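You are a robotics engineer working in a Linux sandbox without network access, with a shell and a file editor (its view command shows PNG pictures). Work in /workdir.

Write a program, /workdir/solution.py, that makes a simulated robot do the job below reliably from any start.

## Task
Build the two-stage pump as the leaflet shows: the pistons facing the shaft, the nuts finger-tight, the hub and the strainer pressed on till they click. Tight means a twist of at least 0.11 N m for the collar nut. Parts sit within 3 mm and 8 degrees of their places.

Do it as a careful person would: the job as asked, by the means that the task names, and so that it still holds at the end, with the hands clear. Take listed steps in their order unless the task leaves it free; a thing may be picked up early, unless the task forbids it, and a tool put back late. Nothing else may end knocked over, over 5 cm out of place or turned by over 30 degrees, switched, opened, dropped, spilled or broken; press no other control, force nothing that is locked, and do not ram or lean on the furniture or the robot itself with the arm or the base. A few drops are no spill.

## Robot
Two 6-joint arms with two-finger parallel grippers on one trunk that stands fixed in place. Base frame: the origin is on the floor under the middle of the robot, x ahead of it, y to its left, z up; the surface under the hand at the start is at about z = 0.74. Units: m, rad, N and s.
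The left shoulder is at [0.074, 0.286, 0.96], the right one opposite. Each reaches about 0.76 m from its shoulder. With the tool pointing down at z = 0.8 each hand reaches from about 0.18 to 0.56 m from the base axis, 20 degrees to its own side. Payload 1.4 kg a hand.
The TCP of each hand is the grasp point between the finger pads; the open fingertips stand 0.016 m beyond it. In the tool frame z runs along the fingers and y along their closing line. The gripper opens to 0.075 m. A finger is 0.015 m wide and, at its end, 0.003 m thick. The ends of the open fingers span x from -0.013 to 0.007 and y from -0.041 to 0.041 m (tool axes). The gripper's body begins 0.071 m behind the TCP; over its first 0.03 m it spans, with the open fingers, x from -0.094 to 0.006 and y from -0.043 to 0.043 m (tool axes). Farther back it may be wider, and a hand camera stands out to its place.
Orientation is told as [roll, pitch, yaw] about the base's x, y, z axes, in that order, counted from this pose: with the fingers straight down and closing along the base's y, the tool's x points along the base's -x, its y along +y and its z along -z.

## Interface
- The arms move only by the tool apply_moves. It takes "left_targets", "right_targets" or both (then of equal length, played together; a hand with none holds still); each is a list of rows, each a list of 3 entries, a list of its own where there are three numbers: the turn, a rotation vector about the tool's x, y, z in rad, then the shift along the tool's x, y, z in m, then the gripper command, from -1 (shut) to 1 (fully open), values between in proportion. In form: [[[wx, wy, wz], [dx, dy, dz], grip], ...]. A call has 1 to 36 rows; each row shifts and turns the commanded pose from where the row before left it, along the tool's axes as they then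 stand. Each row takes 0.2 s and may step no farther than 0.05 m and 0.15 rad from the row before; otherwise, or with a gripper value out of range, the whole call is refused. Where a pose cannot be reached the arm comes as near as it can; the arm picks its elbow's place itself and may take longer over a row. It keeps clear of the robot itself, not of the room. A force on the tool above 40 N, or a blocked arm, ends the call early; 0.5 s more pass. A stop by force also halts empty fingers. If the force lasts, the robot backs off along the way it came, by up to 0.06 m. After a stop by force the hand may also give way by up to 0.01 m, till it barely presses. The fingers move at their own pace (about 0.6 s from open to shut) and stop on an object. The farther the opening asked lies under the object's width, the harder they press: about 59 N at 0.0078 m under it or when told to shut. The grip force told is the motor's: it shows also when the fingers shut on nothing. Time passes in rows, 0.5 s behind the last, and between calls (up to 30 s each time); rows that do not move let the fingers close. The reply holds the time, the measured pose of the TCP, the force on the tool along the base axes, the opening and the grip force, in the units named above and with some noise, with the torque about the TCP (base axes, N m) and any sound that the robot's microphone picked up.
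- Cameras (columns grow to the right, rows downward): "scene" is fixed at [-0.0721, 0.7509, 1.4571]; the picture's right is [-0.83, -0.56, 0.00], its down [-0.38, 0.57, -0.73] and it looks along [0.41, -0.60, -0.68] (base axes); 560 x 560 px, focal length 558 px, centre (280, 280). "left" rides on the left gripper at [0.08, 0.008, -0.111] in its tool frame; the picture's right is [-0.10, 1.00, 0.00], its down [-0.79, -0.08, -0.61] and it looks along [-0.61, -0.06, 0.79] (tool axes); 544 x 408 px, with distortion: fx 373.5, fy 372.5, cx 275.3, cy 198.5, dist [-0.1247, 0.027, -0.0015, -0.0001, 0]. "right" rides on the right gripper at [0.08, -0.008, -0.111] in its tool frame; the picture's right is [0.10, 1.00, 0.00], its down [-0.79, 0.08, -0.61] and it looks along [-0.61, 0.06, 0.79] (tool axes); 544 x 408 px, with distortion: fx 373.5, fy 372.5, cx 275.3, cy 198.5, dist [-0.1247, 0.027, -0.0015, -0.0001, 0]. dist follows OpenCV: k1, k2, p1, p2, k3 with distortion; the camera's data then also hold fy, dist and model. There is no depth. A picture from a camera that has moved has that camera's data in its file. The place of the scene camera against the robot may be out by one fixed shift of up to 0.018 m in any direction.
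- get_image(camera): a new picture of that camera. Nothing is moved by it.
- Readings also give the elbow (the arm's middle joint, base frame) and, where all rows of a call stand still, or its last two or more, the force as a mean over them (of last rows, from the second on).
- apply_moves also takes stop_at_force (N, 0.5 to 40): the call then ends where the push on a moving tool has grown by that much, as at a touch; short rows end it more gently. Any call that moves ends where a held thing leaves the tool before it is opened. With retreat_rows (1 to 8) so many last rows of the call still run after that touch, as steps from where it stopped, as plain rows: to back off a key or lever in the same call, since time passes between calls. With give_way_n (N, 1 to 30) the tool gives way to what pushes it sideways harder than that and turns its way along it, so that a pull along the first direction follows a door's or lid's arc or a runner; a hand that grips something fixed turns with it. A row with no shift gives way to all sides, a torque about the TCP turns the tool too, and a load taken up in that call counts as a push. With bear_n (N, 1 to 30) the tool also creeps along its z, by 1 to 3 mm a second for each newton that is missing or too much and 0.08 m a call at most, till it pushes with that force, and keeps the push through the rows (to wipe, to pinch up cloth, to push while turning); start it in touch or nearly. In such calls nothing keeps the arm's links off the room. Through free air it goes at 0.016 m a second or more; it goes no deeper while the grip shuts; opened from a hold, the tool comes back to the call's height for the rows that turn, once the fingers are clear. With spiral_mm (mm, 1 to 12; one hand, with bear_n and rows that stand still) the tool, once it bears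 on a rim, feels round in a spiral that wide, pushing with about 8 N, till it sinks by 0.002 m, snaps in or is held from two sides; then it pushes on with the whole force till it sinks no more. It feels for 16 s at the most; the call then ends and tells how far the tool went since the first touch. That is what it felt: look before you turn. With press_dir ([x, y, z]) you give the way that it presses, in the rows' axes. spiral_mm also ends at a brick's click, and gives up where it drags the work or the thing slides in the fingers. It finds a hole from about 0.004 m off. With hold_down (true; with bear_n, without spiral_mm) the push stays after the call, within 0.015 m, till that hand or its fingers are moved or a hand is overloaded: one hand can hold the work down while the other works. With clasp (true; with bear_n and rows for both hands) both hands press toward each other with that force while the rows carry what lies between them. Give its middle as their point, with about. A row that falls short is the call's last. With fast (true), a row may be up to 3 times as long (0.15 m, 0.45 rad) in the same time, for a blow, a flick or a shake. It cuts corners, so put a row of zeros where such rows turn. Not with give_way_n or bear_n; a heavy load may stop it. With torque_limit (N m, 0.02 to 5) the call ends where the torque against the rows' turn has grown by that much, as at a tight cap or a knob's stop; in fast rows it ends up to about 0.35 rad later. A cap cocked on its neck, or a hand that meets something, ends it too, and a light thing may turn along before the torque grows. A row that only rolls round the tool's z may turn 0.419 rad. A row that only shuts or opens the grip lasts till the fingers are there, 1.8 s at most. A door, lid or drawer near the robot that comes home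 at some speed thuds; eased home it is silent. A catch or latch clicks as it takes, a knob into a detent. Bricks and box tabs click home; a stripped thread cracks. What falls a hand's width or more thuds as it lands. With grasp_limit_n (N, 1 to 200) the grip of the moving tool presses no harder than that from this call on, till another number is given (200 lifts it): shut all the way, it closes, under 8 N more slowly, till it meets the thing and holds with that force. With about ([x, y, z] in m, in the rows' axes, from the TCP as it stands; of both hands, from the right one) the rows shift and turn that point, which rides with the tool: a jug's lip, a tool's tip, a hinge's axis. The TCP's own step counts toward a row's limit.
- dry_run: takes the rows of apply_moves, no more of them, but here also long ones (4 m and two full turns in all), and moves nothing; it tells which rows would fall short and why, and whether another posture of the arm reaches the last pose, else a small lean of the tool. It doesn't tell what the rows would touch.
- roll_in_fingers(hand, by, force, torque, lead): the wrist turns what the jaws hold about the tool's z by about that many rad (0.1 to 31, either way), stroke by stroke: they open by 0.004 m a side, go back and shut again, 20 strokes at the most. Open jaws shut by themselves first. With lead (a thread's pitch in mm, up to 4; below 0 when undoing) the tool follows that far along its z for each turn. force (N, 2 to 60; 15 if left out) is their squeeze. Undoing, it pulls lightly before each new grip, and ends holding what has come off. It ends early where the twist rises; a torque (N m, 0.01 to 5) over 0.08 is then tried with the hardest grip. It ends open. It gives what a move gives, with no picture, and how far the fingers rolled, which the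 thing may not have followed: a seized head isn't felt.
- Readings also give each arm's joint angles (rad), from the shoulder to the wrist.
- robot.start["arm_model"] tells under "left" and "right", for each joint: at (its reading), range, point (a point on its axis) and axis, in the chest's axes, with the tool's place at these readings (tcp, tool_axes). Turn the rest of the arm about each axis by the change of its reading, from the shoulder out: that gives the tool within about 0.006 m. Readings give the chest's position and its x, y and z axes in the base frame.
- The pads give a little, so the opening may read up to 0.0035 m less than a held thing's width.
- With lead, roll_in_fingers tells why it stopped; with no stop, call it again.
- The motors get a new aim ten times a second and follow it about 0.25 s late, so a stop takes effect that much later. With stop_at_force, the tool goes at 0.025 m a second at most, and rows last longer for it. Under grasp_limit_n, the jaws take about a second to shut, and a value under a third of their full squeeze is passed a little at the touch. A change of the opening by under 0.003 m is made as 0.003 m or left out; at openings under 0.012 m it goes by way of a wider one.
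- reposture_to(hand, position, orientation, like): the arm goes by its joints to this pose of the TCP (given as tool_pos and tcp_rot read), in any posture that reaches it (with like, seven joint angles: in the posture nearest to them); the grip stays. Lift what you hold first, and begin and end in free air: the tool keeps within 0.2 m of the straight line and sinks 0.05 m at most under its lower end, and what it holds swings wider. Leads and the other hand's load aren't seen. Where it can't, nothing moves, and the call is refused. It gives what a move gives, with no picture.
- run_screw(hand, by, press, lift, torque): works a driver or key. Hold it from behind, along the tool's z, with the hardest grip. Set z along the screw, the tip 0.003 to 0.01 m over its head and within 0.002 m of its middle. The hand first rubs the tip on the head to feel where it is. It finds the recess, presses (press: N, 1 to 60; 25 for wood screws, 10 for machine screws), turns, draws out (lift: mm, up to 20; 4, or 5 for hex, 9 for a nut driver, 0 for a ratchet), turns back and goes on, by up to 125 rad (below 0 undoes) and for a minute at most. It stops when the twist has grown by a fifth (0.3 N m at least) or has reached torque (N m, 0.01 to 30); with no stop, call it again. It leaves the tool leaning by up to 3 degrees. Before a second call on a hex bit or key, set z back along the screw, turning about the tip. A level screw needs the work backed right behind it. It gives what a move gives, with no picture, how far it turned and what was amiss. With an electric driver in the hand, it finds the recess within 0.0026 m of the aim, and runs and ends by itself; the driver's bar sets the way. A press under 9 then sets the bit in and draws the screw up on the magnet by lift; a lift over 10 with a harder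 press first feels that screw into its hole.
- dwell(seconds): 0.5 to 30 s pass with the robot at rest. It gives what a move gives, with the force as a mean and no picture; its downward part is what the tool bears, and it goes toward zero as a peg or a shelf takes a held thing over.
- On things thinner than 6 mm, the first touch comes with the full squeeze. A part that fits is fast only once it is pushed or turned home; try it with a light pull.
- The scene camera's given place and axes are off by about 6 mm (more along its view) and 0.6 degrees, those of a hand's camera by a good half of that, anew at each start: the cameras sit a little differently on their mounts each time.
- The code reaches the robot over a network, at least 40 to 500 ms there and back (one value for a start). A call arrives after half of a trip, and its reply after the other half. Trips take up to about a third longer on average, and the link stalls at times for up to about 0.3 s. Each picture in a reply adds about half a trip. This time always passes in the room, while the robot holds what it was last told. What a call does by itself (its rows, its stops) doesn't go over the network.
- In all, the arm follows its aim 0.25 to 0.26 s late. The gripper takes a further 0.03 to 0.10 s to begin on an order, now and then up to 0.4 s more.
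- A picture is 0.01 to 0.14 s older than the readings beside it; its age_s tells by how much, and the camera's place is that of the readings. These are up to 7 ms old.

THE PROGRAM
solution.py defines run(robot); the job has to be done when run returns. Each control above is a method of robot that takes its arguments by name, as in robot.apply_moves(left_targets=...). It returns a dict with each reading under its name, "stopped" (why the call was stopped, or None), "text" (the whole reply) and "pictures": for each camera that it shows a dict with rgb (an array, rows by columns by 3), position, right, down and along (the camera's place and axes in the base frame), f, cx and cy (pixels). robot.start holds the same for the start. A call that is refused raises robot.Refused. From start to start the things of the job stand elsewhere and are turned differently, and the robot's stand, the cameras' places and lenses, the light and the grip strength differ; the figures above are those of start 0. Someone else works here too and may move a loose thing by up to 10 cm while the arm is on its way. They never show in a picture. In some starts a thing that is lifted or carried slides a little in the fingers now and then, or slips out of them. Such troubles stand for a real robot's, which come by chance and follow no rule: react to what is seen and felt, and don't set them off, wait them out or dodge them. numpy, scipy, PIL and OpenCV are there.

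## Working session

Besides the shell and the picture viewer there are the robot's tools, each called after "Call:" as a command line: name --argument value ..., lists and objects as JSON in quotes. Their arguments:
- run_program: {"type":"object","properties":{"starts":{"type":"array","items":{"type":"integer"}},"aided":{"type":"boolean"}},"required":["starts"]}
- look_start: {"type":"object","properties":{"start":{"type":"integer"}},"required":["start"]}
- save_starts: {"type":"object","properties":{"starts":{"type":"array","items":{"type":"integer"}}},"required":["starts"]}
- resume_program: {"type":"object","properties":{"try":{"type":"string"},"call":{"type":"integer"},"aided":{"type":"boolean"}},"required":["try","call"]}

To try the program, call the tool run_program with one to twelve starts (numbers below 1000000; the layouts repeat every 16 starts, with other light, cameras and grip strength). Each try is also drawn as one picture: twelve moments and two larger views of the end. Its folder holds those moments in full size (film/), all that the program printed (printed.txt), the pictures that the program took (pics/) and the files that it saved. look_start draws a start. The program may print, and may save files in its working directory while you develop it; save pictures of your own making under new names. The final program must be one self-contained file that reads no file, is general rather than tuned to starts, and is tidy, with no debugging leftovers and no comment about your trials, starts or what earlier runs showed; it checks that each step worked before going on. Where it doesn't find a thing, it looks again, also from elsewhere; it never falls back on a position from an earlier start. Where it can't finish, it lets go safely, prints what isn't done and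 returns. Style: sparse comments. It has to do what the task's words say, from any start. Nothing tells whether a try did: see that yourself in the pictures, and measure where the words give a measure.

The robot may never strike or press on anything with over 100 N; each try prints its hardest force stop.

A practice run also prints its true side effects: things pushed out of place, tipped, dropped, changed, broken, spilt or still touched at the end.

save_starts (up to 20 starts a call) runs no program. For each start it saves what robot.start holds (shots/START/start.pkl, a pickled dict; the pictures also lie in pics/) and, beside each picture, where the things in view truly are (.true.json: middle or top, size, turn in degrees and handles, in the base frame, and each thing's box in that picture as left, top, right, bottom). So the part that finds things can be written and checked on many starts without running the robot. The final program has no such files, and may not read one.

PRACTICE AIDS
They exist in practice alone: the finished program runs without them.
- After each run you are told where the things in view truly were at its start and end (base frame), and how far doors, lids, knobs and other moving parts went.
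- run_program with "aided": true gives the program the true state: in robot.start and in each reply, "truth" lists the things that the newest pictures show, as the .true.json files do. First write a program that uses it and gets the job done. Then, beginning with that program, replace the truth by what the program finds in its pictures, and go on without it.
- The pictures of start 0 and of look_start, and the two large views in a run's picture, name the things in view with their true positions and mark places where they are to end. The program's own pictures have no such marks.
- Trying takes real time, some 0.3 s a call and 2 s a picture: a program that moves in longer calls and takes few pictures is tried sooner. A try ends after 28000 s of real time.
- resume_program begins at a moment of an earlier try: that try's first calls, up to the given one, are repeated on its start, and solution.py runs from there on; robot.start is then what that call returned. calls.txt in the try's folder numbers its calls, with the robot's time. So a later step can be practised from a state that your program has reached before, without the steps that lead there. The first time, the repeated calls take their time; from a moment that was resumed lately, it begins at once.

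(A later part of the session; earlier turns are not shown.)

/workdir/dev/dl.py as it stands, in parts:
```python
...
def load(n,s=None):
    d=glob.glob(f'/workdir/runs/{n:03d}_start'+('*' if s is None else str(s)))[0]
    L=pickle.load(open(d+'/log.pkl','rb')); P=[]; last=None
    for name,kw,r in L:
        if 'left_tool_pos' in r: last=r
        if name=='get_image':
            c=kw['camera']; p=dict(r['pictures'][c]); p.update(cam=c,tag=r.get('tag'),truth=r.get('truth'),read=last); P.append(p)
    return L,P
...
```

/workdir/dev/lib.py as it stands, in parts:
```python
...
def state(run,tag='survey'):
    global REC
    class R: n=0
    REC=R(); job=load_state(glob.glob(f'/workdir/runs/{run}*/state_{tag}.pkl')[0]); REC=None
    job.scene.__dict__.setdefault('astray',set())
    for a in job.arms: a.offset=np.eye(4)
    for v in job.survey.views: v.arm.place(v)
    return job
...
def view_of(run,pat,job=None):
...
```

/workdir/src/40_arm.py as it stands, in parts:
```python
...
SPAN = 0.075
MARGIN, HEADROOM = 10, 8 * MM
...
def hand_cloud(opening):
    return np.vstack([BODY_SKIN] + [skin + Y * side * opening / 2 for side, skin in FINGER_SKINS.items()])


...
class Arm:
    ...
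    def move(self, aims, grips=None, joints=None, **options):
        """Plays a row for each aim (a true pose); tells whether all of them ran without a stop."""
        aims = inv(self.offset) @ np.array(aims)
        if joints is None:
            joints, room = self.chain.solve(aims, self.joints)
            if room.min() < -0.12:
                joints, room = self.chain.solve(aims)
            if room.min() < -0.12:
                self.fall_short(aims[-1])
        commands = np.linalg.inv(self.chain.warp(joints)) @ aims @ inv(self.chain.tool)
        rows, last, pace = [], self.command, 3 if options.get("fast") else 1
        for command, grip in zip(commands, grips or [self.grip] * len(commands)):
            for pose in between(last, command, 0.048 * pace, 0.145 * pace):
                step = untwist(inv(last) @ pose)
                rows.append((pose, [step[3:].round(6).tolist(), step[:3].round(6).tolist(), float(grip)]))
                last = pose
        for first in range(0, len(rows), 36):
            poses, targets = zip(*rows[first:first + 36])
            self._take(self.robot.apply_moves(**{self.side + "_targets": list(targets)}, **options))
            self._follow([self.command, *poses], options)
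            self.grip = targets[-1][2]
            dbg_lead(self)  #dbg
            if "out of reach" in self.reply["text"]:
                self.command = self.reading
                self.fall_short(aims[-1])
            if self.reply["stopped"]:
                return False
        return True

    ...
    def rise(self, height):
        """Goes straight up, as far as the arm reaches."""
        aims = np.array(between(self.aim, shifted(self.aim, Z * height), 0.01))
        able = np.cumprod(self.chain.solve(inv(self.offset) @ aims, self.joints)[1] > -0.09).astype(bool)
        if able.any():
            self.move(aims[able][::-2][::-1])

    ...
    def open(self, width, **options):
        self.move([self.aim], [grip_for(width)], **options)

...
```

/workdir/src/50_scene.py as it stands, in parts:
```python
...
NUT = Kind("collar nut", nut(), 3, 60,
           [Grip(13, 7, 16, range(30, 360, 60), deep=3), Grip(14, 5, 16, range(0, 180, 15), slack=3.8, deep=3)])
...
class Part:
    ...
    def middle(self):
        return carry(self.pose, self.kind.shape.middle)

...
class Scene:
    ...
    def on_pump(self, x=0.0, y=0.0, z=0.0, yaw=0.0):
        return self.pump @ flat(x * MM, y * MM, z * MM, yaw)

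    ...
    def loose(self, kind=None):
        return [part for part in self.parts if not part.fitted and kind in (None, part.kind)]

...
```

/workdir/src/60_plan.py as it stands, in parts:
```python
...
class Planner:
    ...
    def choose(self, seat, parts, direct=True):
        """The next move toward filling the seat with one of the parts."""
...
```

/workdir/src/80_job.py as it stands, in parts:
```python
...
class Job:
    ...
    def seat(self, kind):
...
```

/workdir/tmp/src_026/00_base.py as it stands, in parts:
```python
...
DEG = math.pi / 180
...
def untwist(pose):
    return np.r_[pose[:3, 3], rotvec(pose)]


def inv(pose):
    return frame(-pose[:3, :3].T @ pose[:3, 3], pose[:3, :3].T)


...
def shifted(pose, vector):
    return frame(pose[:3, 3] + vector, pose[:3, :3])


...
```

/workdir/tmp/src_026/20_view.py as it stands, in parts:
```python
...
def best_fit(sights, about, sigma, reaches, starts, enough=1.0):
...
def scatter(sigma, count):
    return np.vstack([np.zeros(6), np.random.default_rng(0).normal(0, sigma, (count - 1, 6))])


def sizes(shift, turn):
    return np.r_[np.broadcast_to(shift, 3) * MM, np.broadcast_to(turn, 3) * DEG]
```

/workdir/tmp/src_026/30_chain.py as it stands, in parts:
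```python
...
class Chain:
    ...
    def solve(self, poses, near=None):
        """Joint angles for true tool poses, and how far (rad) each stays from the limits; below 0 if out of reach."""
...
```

```bash
cd /workdir && sed -n '/STATE 7/,$p' runs/027_start24/log.txt | grep -E "closed|part|tool|squee" | cut -c1-170 | head -24; grep -A1 -E "^(39[5-9]|40[0-5]|41[2-9]) " runs/027_start24/mycalls.txt | grep -v get_image | paste - - | sed 's/apply_moves//; s/cpu.*sim//' | cut -c1-220; ls runs/027_start24/v | grep -E "^0(39|4[0-3])" | tr '\n' ' '
```

```text
 390 bearing carrier left 7.9 False tool [-0.0 -31.2] [0.658 0.579 0.750] 4.98
 394   part 0.592 0.536 598 [-1.2 2.6 1.7 0.0 -0.0 3.7]
 403   closed 8 4.98 [-1.0 0.4 -0.3 3.7 -2.2 1.9] [0.600 0.400 0.800]
 405   squeezed 0
 408 bearing carrier left 8.11 False tool [11.6 31.2] [0.659 0.581 0.750] 4.98
 412   part 0.604 0.553 524 [0.301 -0.262 1.382 0.000 -0.000 -0.317]
 418   closed 0 4.98 [0.2 1.7 -0.4 -7.5 0.4 2.1] [-0.300 -0.200 -0.600]
 420 bearing carrier left 8.2 False tool [22.4 26.0] [0.655 0.584 0.750] 4.98
 422 bearing carrier left 8.94 False tool [21.1 -31.2] [0.666 0.589 0.750] 4.98
 426   part 0.611 0.554 558 [-0.1 0.3 0.6 0.0 -0.0 2.2]
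 432   closed 0 4.98 [0.5 -0.3 0.7 -1.2 1.3 -2.6] [-0.800 0.000 0.000]
 434 bearing carrier left 9.09 False tool [30.0 26.0] [0.668 0.586 0.750] 4.98
 438   part 0.608 0.472 467 [1.3 -2.9 2.5 0.0 -0.0 -5.5]
 447   closed 3.5 4.98 [0.3 -0.6 0.7 2.3 -0.5 -1.6] [-2.8 0.0 3.4]
 449   squeezed 0
 452 bearing carrier left 10 False tool [-11.6 31.2] [0.684 0.590 0.750] 4.98
 457   part 0.601 0.58 513 [-0.015 0.522 1.218 -0.000 -0.000 1.102]
 466   closed 0 4.98 [-0.3 0.3 0.7 3.5 -1.8 -1.1] [-3.3 -1.9 0.7]
 468 bearing carrier left 9.81 False tool [-11.6 -31.2] [0.680 0.595 0.750] 4.98
 471 bearing carrier left 10.8 False tool [28.2 -31.2] [0.693 0.598 0.750] 4.98
 475   part 0.597 0.538 451 [-0.093 -0.074 0.294 -0.000 -0.000 -1.471]
 478   closed 0 4.98 [0.594 -0.414 0.133 -0.928 0.887 1.498] [-2.3 -0.9 0.6]
395  left rows 1 {}  1.2 | [0.644, 0.5606, 0.7828] [-3.4, -2.4, 0.5] [0.02, -0.02, 0.02] op 0.0145 |  	      lead [-1.5 0.7 0.2 5.7 9.5 -3.6]
396  left rows 1 {}  0.9 | [0.6409, 0.559, 0.7788] [-3.5, -1.3, 0.7] [-0.02, -0.02, -0.02] op 0.0145 |  	      lead [-0.2 1.8 1.9 0.7 5.6 0.5]
397  left rows 1 {}  0.9 | [0.6428, 0.5613, 0.7814] [-5.0, -1.7, 1.5] [-0.02, -0.02, 0.06] op 0.0145 |  	      lead [-1.5 0.1 0.1 -2.3 10.2 1.1]
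398  left rows 3 {'stop_at_force': 7}  1.4 | [0.6406, 0.5597, 0.7639] [0.5, 1.1, 0.1] [0.03, 0.02, 0.0] op 0.0145 |  	      lead [-0.1 0.5 -0.6 -5.0 5.9 3.5]
399  left rows 1 {'stop_at_force': 7}  0.8 | [0.643, 0.5611, 0.7627] [-4.4, -1.7, 1.1] [0.03, -0.04, 0.01] op 0.0145 |  	      lead [-1.0 -0.5 -0.1 -6.3 7.3 0.7]
400  left rows 1 {'stop_at_force': 7}  0.9 | [0.6433, 0.5607, 0.763] [1.7, 0.7, 2.2] [-0.02, 0.05, -0.02] op 0.0145 |  	      lead [-2.0 -0.8 -0.0 -7.8 10.2 -1.1]
401  left rows 1 {'stop_at_force': 7}  0.9 | [0.6423, 0.5593, 0.763] [-4.0, -0.9, 0.5] [0.04, -0.05, 0.01] op 0.0145 |  	      lead [-1.9 0.2 0.1 -8.4 3.4 -1.8]
402  left rows 1 {'stop_at_force': 7}  0.9 | [0.6416, 0.561, 0.7627] [0.2, -0.6, 2.1] [0.0, 0.04, 0.05] op 0.0145 |  	      lead [-1.4 -1.0 0.5 -10.0 8.5 -4.1]
403  left rows 1 {'grasp_limit_n': 8}  1.3 | [0.642, 0.5602, 0.7628] [0.6, 0.4, 0.8] [0.01, 0.0, 0.01] op 0.008 |  	      lead [-1.9 -0.2 0.4 -8.2 9.2 -1.0]
404  left rows 1 {}  1.5 | [0.6403, 0.56, 0.7706] [-2.6, -1.4, 0.5] [0.0, 0.04, -0.01] op 0.0 | stopped in row 1 (left hand): the held thing left the tool; the commanded pose is now the measured one ['stopped in row 1 (l
405  left rows 1 {'grasp_limit_n': 200}  0.9 | [0.6404, 0.5601, 0.7707] [-1.9, -0.2, 0.2] [-0.01, -0.01, -0.01] op 0.0 |  	      lead [-0.4 -0.2 -0.5 -6.5 3.6 -2.7]
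--	413  left rows 3 {'stop_at_force': 7}  1.7 | [0.6464, 0.5571, 0.7649] [-2.1, -0.4, 1.4] [0.02, 0.01, -0.01] op 0.0147 |  
      lead [0.7 0.3 -3.1 -3.4 0.4 -6.4]	414  left rows 1 {'stop_at_force': 7}  1.0 | [0.6471, 0.5577, 0.765] [2.3, 1.4, 0.2] [0.01, 0.11, 0.05] op 0.0147 |  
      lead [-0.1 -0.8 -3.9 -5.1 5.1 -9.3]	415  left rows 1 {'stop_at_force': 7}  0.9 | [0.6481, 0.5576, 0.7646] [1.4, 1.6, 2.8] [-0.01, 0.0, -0.04] op 0.0147 |  
      lead [-1.7 -1.4 -4.1 -9.5 14.4 -9.9]	416  left rows 1 {'stop_at_force': 7}  0.9 | [0.6478, 0.5579, 0.7647] [-2.8, -2.3, 1.7] [0.01, -0.02, 0.04] op 0.0147 |  
      lead [-2.6 -2.3 -4.5 -13.1 22.0 -10.8]	417  left rows 1 {'stop_at_force': 7}  0.9 | [0.6477, 0.5575, 0.7647] [-2.6, -1.6, 1.1] [0.0, -0.06, 0.02] op 0.0147 |  
      lead [-3.6 -2.8 -4.9 -14.8 26.1 -10.2]	418  left rows 1 {'grasp_limit_n': 8}  1.8 | [0.6531, 0.5581, 0.7706] [-0.3, -0.2, -0.6] [0.02, -0.03, 0.02] op 0.0 | stopped in row 1 (left hand): the held thing left the too
      lead [0.000 0.000 0.000 0.000 0.000 0.000]	419  left rows 1 {}  1.1 | [0.653, 0.5581, 0.7705] [-0.2, 0.3, 0.3] [-0.02, -0.01, -0.01] op 0.015 |  
      lead [0.103 -0.002 0.103 -0.005 -0.008 -0.021]	
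0390_0127_pump.pkl 0390_0128_fitted.pkl 0392_0129_stock.pkl 0394_0130_part.pkl 0408_0131_stock.pkl 0410_0132_stock.pkl 0412_0133_part.pkl 0422_0134_stock.pkl 0424_0135_stock.pkl 0426_0136_part.pkl 0436_0137_stock.pkl 0438_0138_part.pkl 
```

```bash
cd /workdir && sed -n '/STATE 9/,$p' runs/027_start15/log.txt | cut -c1-200 | head -36; grep -A1 -E "^(44[5-9]|45[0-6]) " runs/027_start15/mycalls.txt | grep -v -E "get_image|^--" | sed 's/apply_moves//; s/cpu.*sim//' | cut -c1-260; python dev/vv.py 027_start15 446:held 456:fitted 462:fitted -r 60 -c -n 6
```

```text
 428 STATE 9 real 934 s sim 751
 428 collar nut right 0.37 True tool [0.000 0.000] [0.305 -0.296 0.748] 13
 430   seen drive spider collar nut [-0.0 0.5 0.0 0.0 -0.0 11.0]
 432   part 0.559 0.495 135 [-0.3 1.3 -0.6 -0.0 -0.0 5.5]
 439   closed 12 13 [0.7 -0.2 -0.1 -0.2 -1.4 -2.0] [0.200 0.600 -0.600]
 441   held 0.46 81.7 [0.5 0.1 0.5 0.2 -1.8 -0.1] wide 0.466 [-0.1 0.1 1.3 0.3 -22.5 2.2]
 443   pump 0.55 855 [1.6 -0.3 0.7 -3.4 8.4 1.8] [0.2 0.2 0.2 2.3 1.9 2.1]
 443   held 0.512 82.2 [-0.2 0.1 0.1 0.3 -0.6 -3.1] wide 0.52 [-0.6 0.1 0.8 0.8 -8.8 -5.8]
 443   align [0.2 0.1 0.7 -6.8 17.0 -4.6]
 445   pump 0.54 847 [-0.0 -0.9 -0.0 -0.6 3.0 -1.4] [0.2 0.2 0.2 2.3 1.9 2.1]
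 445   held 0.501 82.2 [-0.1 0.0 0.2 0.3 -0.7 -2.4] wide 0.513 [-0.5 0.0 0.9 0.8 -11.1 -4.3]
 445   align [-0.5 -0.8 0.2 0.4 -0.4 -4.4]
 450   press 5.83 [0.5 -0.2 -5.4 2.3 6.8 -0.2] [-1.9 -2.5 4.1] 
 454 spanner right 0.236 180 pitch 6.98
 456   pump 0.553 806 [0.2 0.9 0.7 -1.1 5.4 5.4] [0.2 0.2 0.2 2.4 2.1 2.4]
 456   fitted collar nut 0.255 133 [-0.1 0.1 -0.2 -0.0 -0.0 -311.3] [-40.8 -23.5 91.8 -0.0 -0.0 745.7]
 456 TROUBLE the nut isn't seen on its stud
 458   pump 0.554 869 [0.6 -0.0 0.9 -2.6 4.2 3.2] [0.2 0.2 0.2 2.3 2.0 2.3]
 458   fitted collar nut 0.219 133 [0.0 -0.1 -1.0 0.0 0.0 133.8] [-40.6 -23.5 91.0 0.0 0.0 1190.7]
 460   pump 0.54 1.17e+03 [1.6 -1.1 1.4 -0.2 10.3 0.7] [0.3 0.3 0.3 2.2 2.3 1.9]
 460   fitted collar nut 0.347 140 [-0.0 -0.1 -3.5 -0.0 0.0 3.8] [-40.7 -23.6 88.5 -0.0 -0.0 1060.7]
 460 spanner right 0.33 180 pitch -0
 462   pump 0.549 808 [0.9 0.1 0.7 -1.8 7.1 3.6] [0.2 0.2 0.2 2.3 2.1 2.2]
 462   fitted collar nut 0.244 136 [-0.0 0.0 1.7 0.0 0.0 60.2] [-40.7 -23.6 90.2 -0.0 0.0 1120.9]
 462 TROUBLE the nut isn't seen on its stud
 464   pump 0.558 880 [0.4 0.6 0.2 -1.8 4.7 4.9] [0.2 0.2 0.2 2.5 2.0 2.2]
 464   fitted collar nut 0.235 137 [0.0 -0.0 1.6 0.0 -0.0 79.5] [-40.7 -23.6 90.1 -0.0 0.0 1140.2]
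 466   pump 0.542 1.14e+03 [1.3 -1.3 1.0 -0.4 9.6 0.4] [0.3 0.3 0.3 2.1 2.3 1.9]
 466   fitted collar nut 0.362 137 [-0.0 -0.1 -0.2 -0.0 0.0 2.4] [-40.6 -23.6 88.3 -0.0 -0.0 1063.1]
 466 spanner right 0.329 180 pitch -0
 468   pump 0.551 823 [0.3 0.8 0.4 -1.1 5.5 4.6] [0.2 0.2 0.2 2.3 2.0 2.2]
 468   fitted collar nut 0.25 136 [-0.1 0.1 1.7 0.0 -0.0 39.9] [-40.7 -23.7 90.0 -0.0 -0.0 1103.1]
 468 TROUBLE the nut isn't seen on its stud
 470   pump 0.554 893 [0.5 -0.2 -0.1 -2.0 3.6 3.0] [0.2 0.2 0.2 2.5 1.9 2.2]
 470   fitted collar nut 0.21 137 [-0.0 -0.0 1.9 0.0 0.0 84.3] [-40.6 -23.7 90.2 -0.0 0.0 1147.5]
 472   pump 0.541 1.13e+03 [1.2 -1.1 1.0 -1.0 8.3 -0.3] [0.3 0.3 0.3 2.1 2.3 1.9]
446  right rows 1 {}  1.5 | [0.4098, -0.0756, 0.8578] [-0.4, 0.6, 0.0] [0.02, -0.02, 0.02] op 0.012 |  
      lead [-1.4 1.4 1.2 2.2 5.7 -13.5]
447  right rows 1 {}  0.9 | [0.4092, -0.0747, 0.8579] [0.2, 0.9, -0.4] [0.02, -0.01, -0.04] op 0.012 |  
      lead [-1.2 1.4 1.6 5.9 4.7 -17.7]
448  right rows 1 {}  0.8 | [0.409, -0.0754, 0.8587] [2.6, 0.9, -0.8] [0.0, 0.02, 0.04] op 0.012 |  
      lead [-0.9 2.2 1.1 4.5 7.1 -16.2]
449  right rows 1 {}  0.9 | [0.4091, -0.0753, 0.8587] [-0.8, -0.1, 0.2] [0.0, 0.04, 0.01] op 0.012 |  
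      lead [-0.8 2.6 0.9 5.6 6.2 -16.6]
450  right rows 8 {'bear_n': 6, 'press_dir': [0.00028, -0.00496, 0.99999]}  2.3 | [0.4088, -0.0744, 0.8518] [-1.9, -2.5, 4.1] [0.02, 0.04, 0.01] op 0.012 |  
      lead [-0.8 2.0 -0.9 6.7 13.2 -16.4]
451  right rows 8 {'torque_limit': 0.22}  2.3 | [0.4098, -0.0756, 0.8535] [1.5, 0.5, 7.8] [0.02, -0.03, 0.05] op 0.012 |  
      lead [1.8 2.8 -0.8 6.1 -4.0 -26.3]
452  right rows 1 {}  0.8 | [0.4097, -0.076, 0.8536] [-3.1, -1.2, 2.6] [0.03, -0.02, 0.01] op 0.012 |  
      lead [0.1 0.4 0.7 -0.8 -0.5 -6.0]
453  right rows 1 {}  1.1 | [0.4097, -0.0761, 0.8524] [-1.8, -1.5, 0.1] [0.03, 0.05, -0.03] op 0.0199 |  
      lead [0.1 0.5 1.9 1.0 -1.7 -8.9]
454  right rows 1 {}  0.9 | [0.4105, -0.0767, 0.8673] [-1.4, -0.9, -0.8] [0.01, -0.02, -0.01] op 0.0199 |  
      lead [-0.6 1.1 6.0 1.0 -1.7 -8.9]
455  right rows 16 {}  4.1 | [0.4088, -0.0774, 0.8711] [0.0, -0.5, 1.6] [-0.02, 0.06, 0.0] op 0.0228 |  
      lead [-0.3 2.7 -0.1 9.5 6.9 -4.9]
457  right rows 8 {}  2.9 | [0.4087, -0.077, 0.8706] [0.2, 0.2, 0.1] [0.0, 0.02, -0.01] op 0.0749 |  
4
```

View /workdir/tmp/v.png

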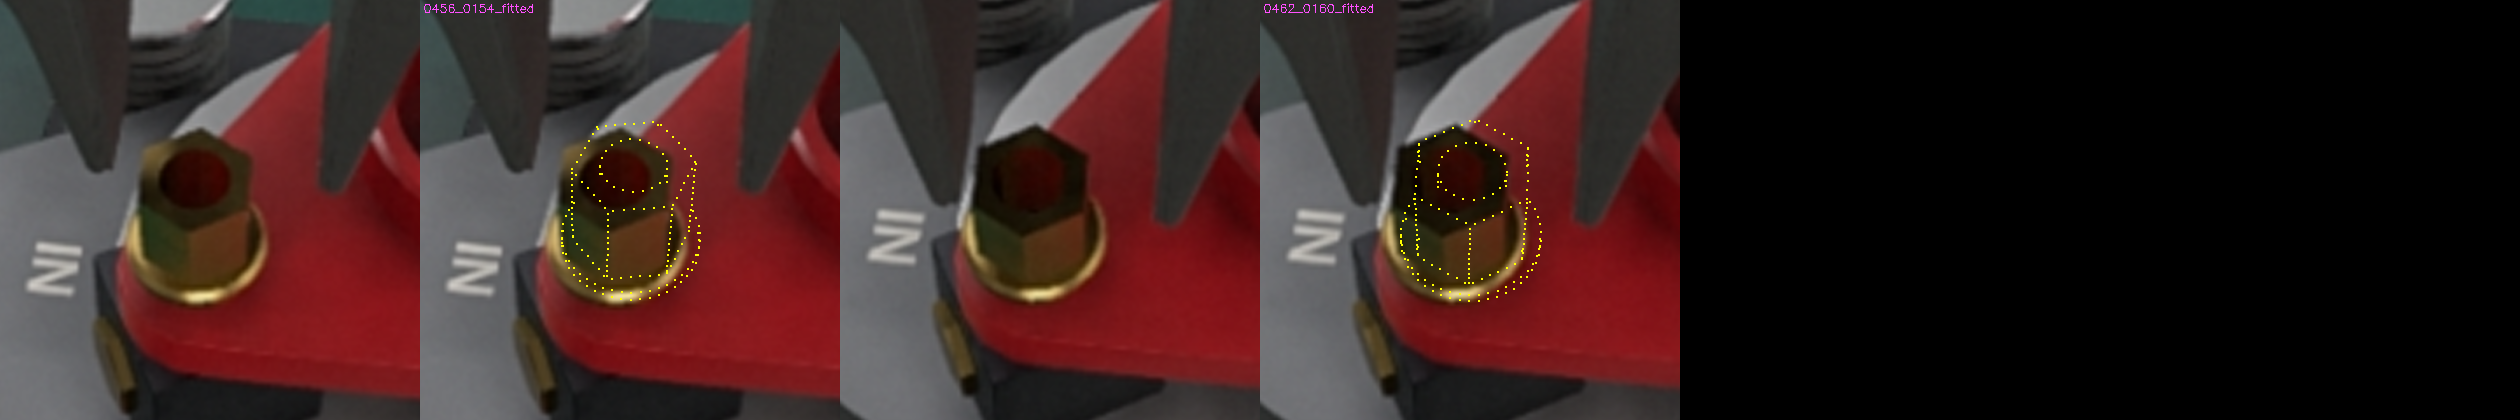

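```bash
cd /workdir/dev && cat lib.py | sed -n 1,60p; cat > t42.py <<'E'
from lib import *
run=sys.argv[1]; job=state(run,sys.argv[2]); sc=job.scene
for pat in sys.argv[3:]:
    v=view_of(run,pat+'*fitted*',job); d=pickle.load(open(glob.glob(f'/workdir/runs/{run}*/v/{pat}*fitted*')[0],'rb'))
    pose=d['solids'][0][1].copy(); pose[2,3]=sc.on_pump(z=92.5)[2,3]
    sg=sizes((2,2,2),(8,8,20))
    f=best_fit([(v,NUT.shape,pose,[])],pose,sg,(8,5,3,2),scatter(sg*.7,40))
    p=f.move@pose; print(pat,round(f.quality,2),untwist(inv(sc.pump)@p)[:3]*1e3,'axis',p[:2,2]/DEG)
E
python t42.py 027_start15 9 0456 0460 0462 0466; cd ..; cat runs/02[267]_*/log.txt | grep -A14 "collar nut.*True" | grep -E "press|fitted collar" | awk '{print $2,$3,$5}' | tr '\n' ';'
```

```text
import glob,sys,os,time
sys.path.insert(0,'/workdir/dev')
from dl import *
for _f in sorted(glob.glob('/workdir/src/*.py')):
    exec(compile(open(_f).read(),_f,'exec'),globals())
exec(compile(open('/workdir/dev/dbg.py').read(),'dbg.py','exec'),globals())
def overlay(v,items,s=2,roi=None,col=(255,255,0)):
    im=cv2.resize(v.rgb,None,fx=s,fy=s,interpolation=cv2.INTER_CUBIC)
    for it in items:
        _,_,px,n,w=v.edges(it[0],it[1],it[2] if len(it)>2 else ())
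        for u in px:
            q=np.round((u+0.5)*s-0.5).astype(int)
            if s>=4: cv2.circle(im,tuple(int(a) for a in q),1,col,-1)
            else: im[max(q[1],0):q[1]+1+(s>2),max(q[0],0):q[0]+1+(s>2)]=col
    if roi is not None:
        c,r=roi; c=np.round(np.array(c)*s).astype(int); r=int(r*s); im=np.pad(im,((r,r),(r,r),(0,0)))[max(c[1],0):max(c[1],0)+2*r,max(c[0],0):max(c[0],0)+2*r]
    return im[::-1,::-1]
def state(run,tag='survey'):
    global REC
    class R: n=0
    REC=R(); job=load_state(glob.glob(f'/workdir/runs/{run}*/state_{tag}.pkl')[0]); REC=None
    job.scene.__dict__.setdefault('astray',set())
    for a in job.arms: a.offset=np.eye(4)
    for v in job.survey.views: v.arm.place(v)
    return job
def score_scene(sc,truth,verbose=True):
    TP=truth_parts([t for t in truth if t['name']!='gear board']); pairs=[]
    for q in TP:
        c=[(norm((p.middle-q.middle)[:2]),i) for i,p in enumerate(sc.parts) if p.kind is q.kind]
        if c and min(c)[0]<.04: pairs.append((q,sc.parts[min(c)[1]]))
        else: print('MISSING',q.kind.name,q.middle)
    a=np.array([q.middle[:2] for q,p in pairs]); b=np.array([p.middle[:2] for q,p in pairs]); u,_,vt=np.linalg.svd((b-b.mean(0)).T@(a-a.mean(0))); R=u@vt
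    e=(b-b.mean(0))-(a-a.mean(0))@R.T; th=math.atan2(R[1,0],R[0,0]); out=[]
    for (q,p),d in zip(pairs,e):
        dy=wrap(yaw_of(p.pose)-yaw_of(q.pose)-th,q.kind.period)/DEG if q.kind.period and q.upright else math.acos(np.clip(p.pose[:3,2]@q.pose[:3,2],-1,1))/DEG
        out.append('%s b%.1f e%.0f z%.0f y%.0f'%(q.kind.name.split()[-1][:4],p.belief,norm(d)*1e3,(p.middle-q.middle)[2]*1e3,dy))
    if verbose: print(' | '.join(out))
    print('extra',[(p.kind.name,round(p.belief,1),p.middle.round(2)) for p in sc.guesses if p not in [b for a,b in pairs]])
def view_of(run,pat,job=None):
    f=sorted(glob.glob(glob.glob('/workdir/runs/%s*'%run)[0]+'/v/%s'%pat))[0]; v=pickle.load(open(f,'rb'))
    V=View.__new__(View); V.__dict__.update(v['cam']); V.rgb=v['rgb']; V._slopes=V._tints=None; V.opening=v['opening']; V.pose=v['mount']
    mask=np.zeros(V.rgb.shape[:2],np.uint8)
    for side,shape in FINGERS.items():
        for wedge in shape.pieces: cv2.fillConvexPoly(mask,cv2.convexHull(np.round(V.pixels(wedge.corners()*MM+Y*side*V.opening/2)).astype(np.int32)),1)
    V.blocked=cv2.dilate(mask,np.ones((5,5),np.uint8))>0; V.pose=v['pose']; V.tool=v['tool']; V.rec=v
    if job: V.arm=job.arms[v['side']=='right']
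    return V
0456 0.59 [-42.3  -24.22  91.93] axis [-1.9  -6.21]
0460 0.6 [-41.91 -25.49  92.65] axis [-2.09 -4.85]
0462 0.57 [-42.39 -24.47  91.84] axis [-2.87 -5.97]
0466 0.64 [-41.83 -25.55  92.46] axis [-1.89 -4.4 ]
press 6.25 1.2;press 7.06 -0.4;press 6.59 -2.9;press 5.17 0.5;fitted collar 0.591;press 7.25 0.6;fitted collar 0.619;press 5.04 1.0;press 5.83 -0.2;fitted collar 0.255;press 5.66 0.6;press 4.83 0.4;fitted collar 0.596;
```

```bash
cd /workdir/dev && cat > t43.py <<'E'
from lib import *
job=state('027_start7','survey'); sc=job.scene; job.considered=[]
p=[q for q in sc.loose(NUT) if q.middle[0]>.63][0]; plan=job.planner.choose(job.seat(NUT),[p],False); arm=plan.arm
relief,pose=sc.relief(),p.pose@plan.grasp.pose
h=max(relief.rise(pose[None],hand_cloud(SPAN),MARGIN)[0]+.015,.045); print('height',h,plan.cost)
for dz in (0,.02,.04,.06,.08,.1,.12,.15): j,r=arm.chain.solve(shifted(pose,Z*dz)); print(dz,j[0],r)
print(arm.chain.range.T)
E
python t43.py; cd ..; sed -n '/STATE cal/,/STATE survey/p' runs/027_start28/log.txt | grep -v "  pump" | cut -c1-420; ls runs/027_start28/v | grep stock | tr '\n' ' '
```

```text
height 0.045 8.879437585366281
0 [ 0.42  1.36  0.58  0.67  1.42 -1.05] [0.03]
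0.02 [ 0.42  1.33  0.55  0.73  1.42 -1.05] [0.]
0.04 [ 0.42  1.32  0.5   0.79  1.42 -1.05] [-0.05]
0.06 [ 0.42  1.33  0.39  0.89  1.42 -1.05] [-0.16]
0.08 [ 0.42  1.44  0.1   1.08  1.42 -1.05] [-1.]
0.1 [ 0.42  1.52 -0.16  1.24  1.42 -1.05] [-1.]
0.12 [ 0.42  1.27  0.29  1.05  1.42 -1.05] [-1.]
0.15 [ 0.42  1.16  0.4   1.05  1.42 -1.05] [-1.]
[[-2.58 -1.54  0.45 -1.54  0.03 -2.06]
 [ 3.02  2.06  3.05  1.54  3.11  2.06]]
  49 STATE cal real 67 s sim 86.3
  49 views 10 0.0507 0.0523
  71 missing drive shaft collar nut
  71 views 15 0.0618 0.0744
 102 ('eccentric bearing', 5.0) ('shaft bearing', 5.0) ('gear board', 5.0) ('bearing carrier', 5.0) ('port plate', 5.0) ('piston element', 4.5) ('idler gear', 4.3) ('collar nut', 4.1) ('drive spider', 4.0) ('collar nut', 3.7) ('piston element', 3.6) ('coupling hub', 3.2) ('bronze spacer', 3.2) ('suction strainer', 3.0) ('collar nut', 2.2) ('piston element', 2.0) ('drive shaft', 1.3)
 102 STATE survey real 228 s sim 247
0052_0009_stock.pkl 0054_0010_stock.pkl 0056_0011_stock.pkl 0058_0012_stock.pkl 0060_0014_stock.pkl 0063_0015_stock.pkl 0065_0016_stock.pkl 0067_0017_stock.pkl 0069_0018_stock.pkl 0071_0019_stock.pkl 0073_0020_stock.pkl 0075_0021_stock.pkl 0077_0022_stock.pkl 0079_0023_stock.pkl 0081_0024_stock.pkl 0083_0026_stock.pkl 0085_0028_stock.pkl 0087_0030_stock.pkl 0090_0031_stock.pkl 0092_0032_stock.pkl 0094_0033_stock.pkl 0096_0034_stock.pkl 0098_0035_stock.pkl 0100_0036_stock.pkl 0102_0038_stock.pkl 0105_0039_stock.pkl 
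```

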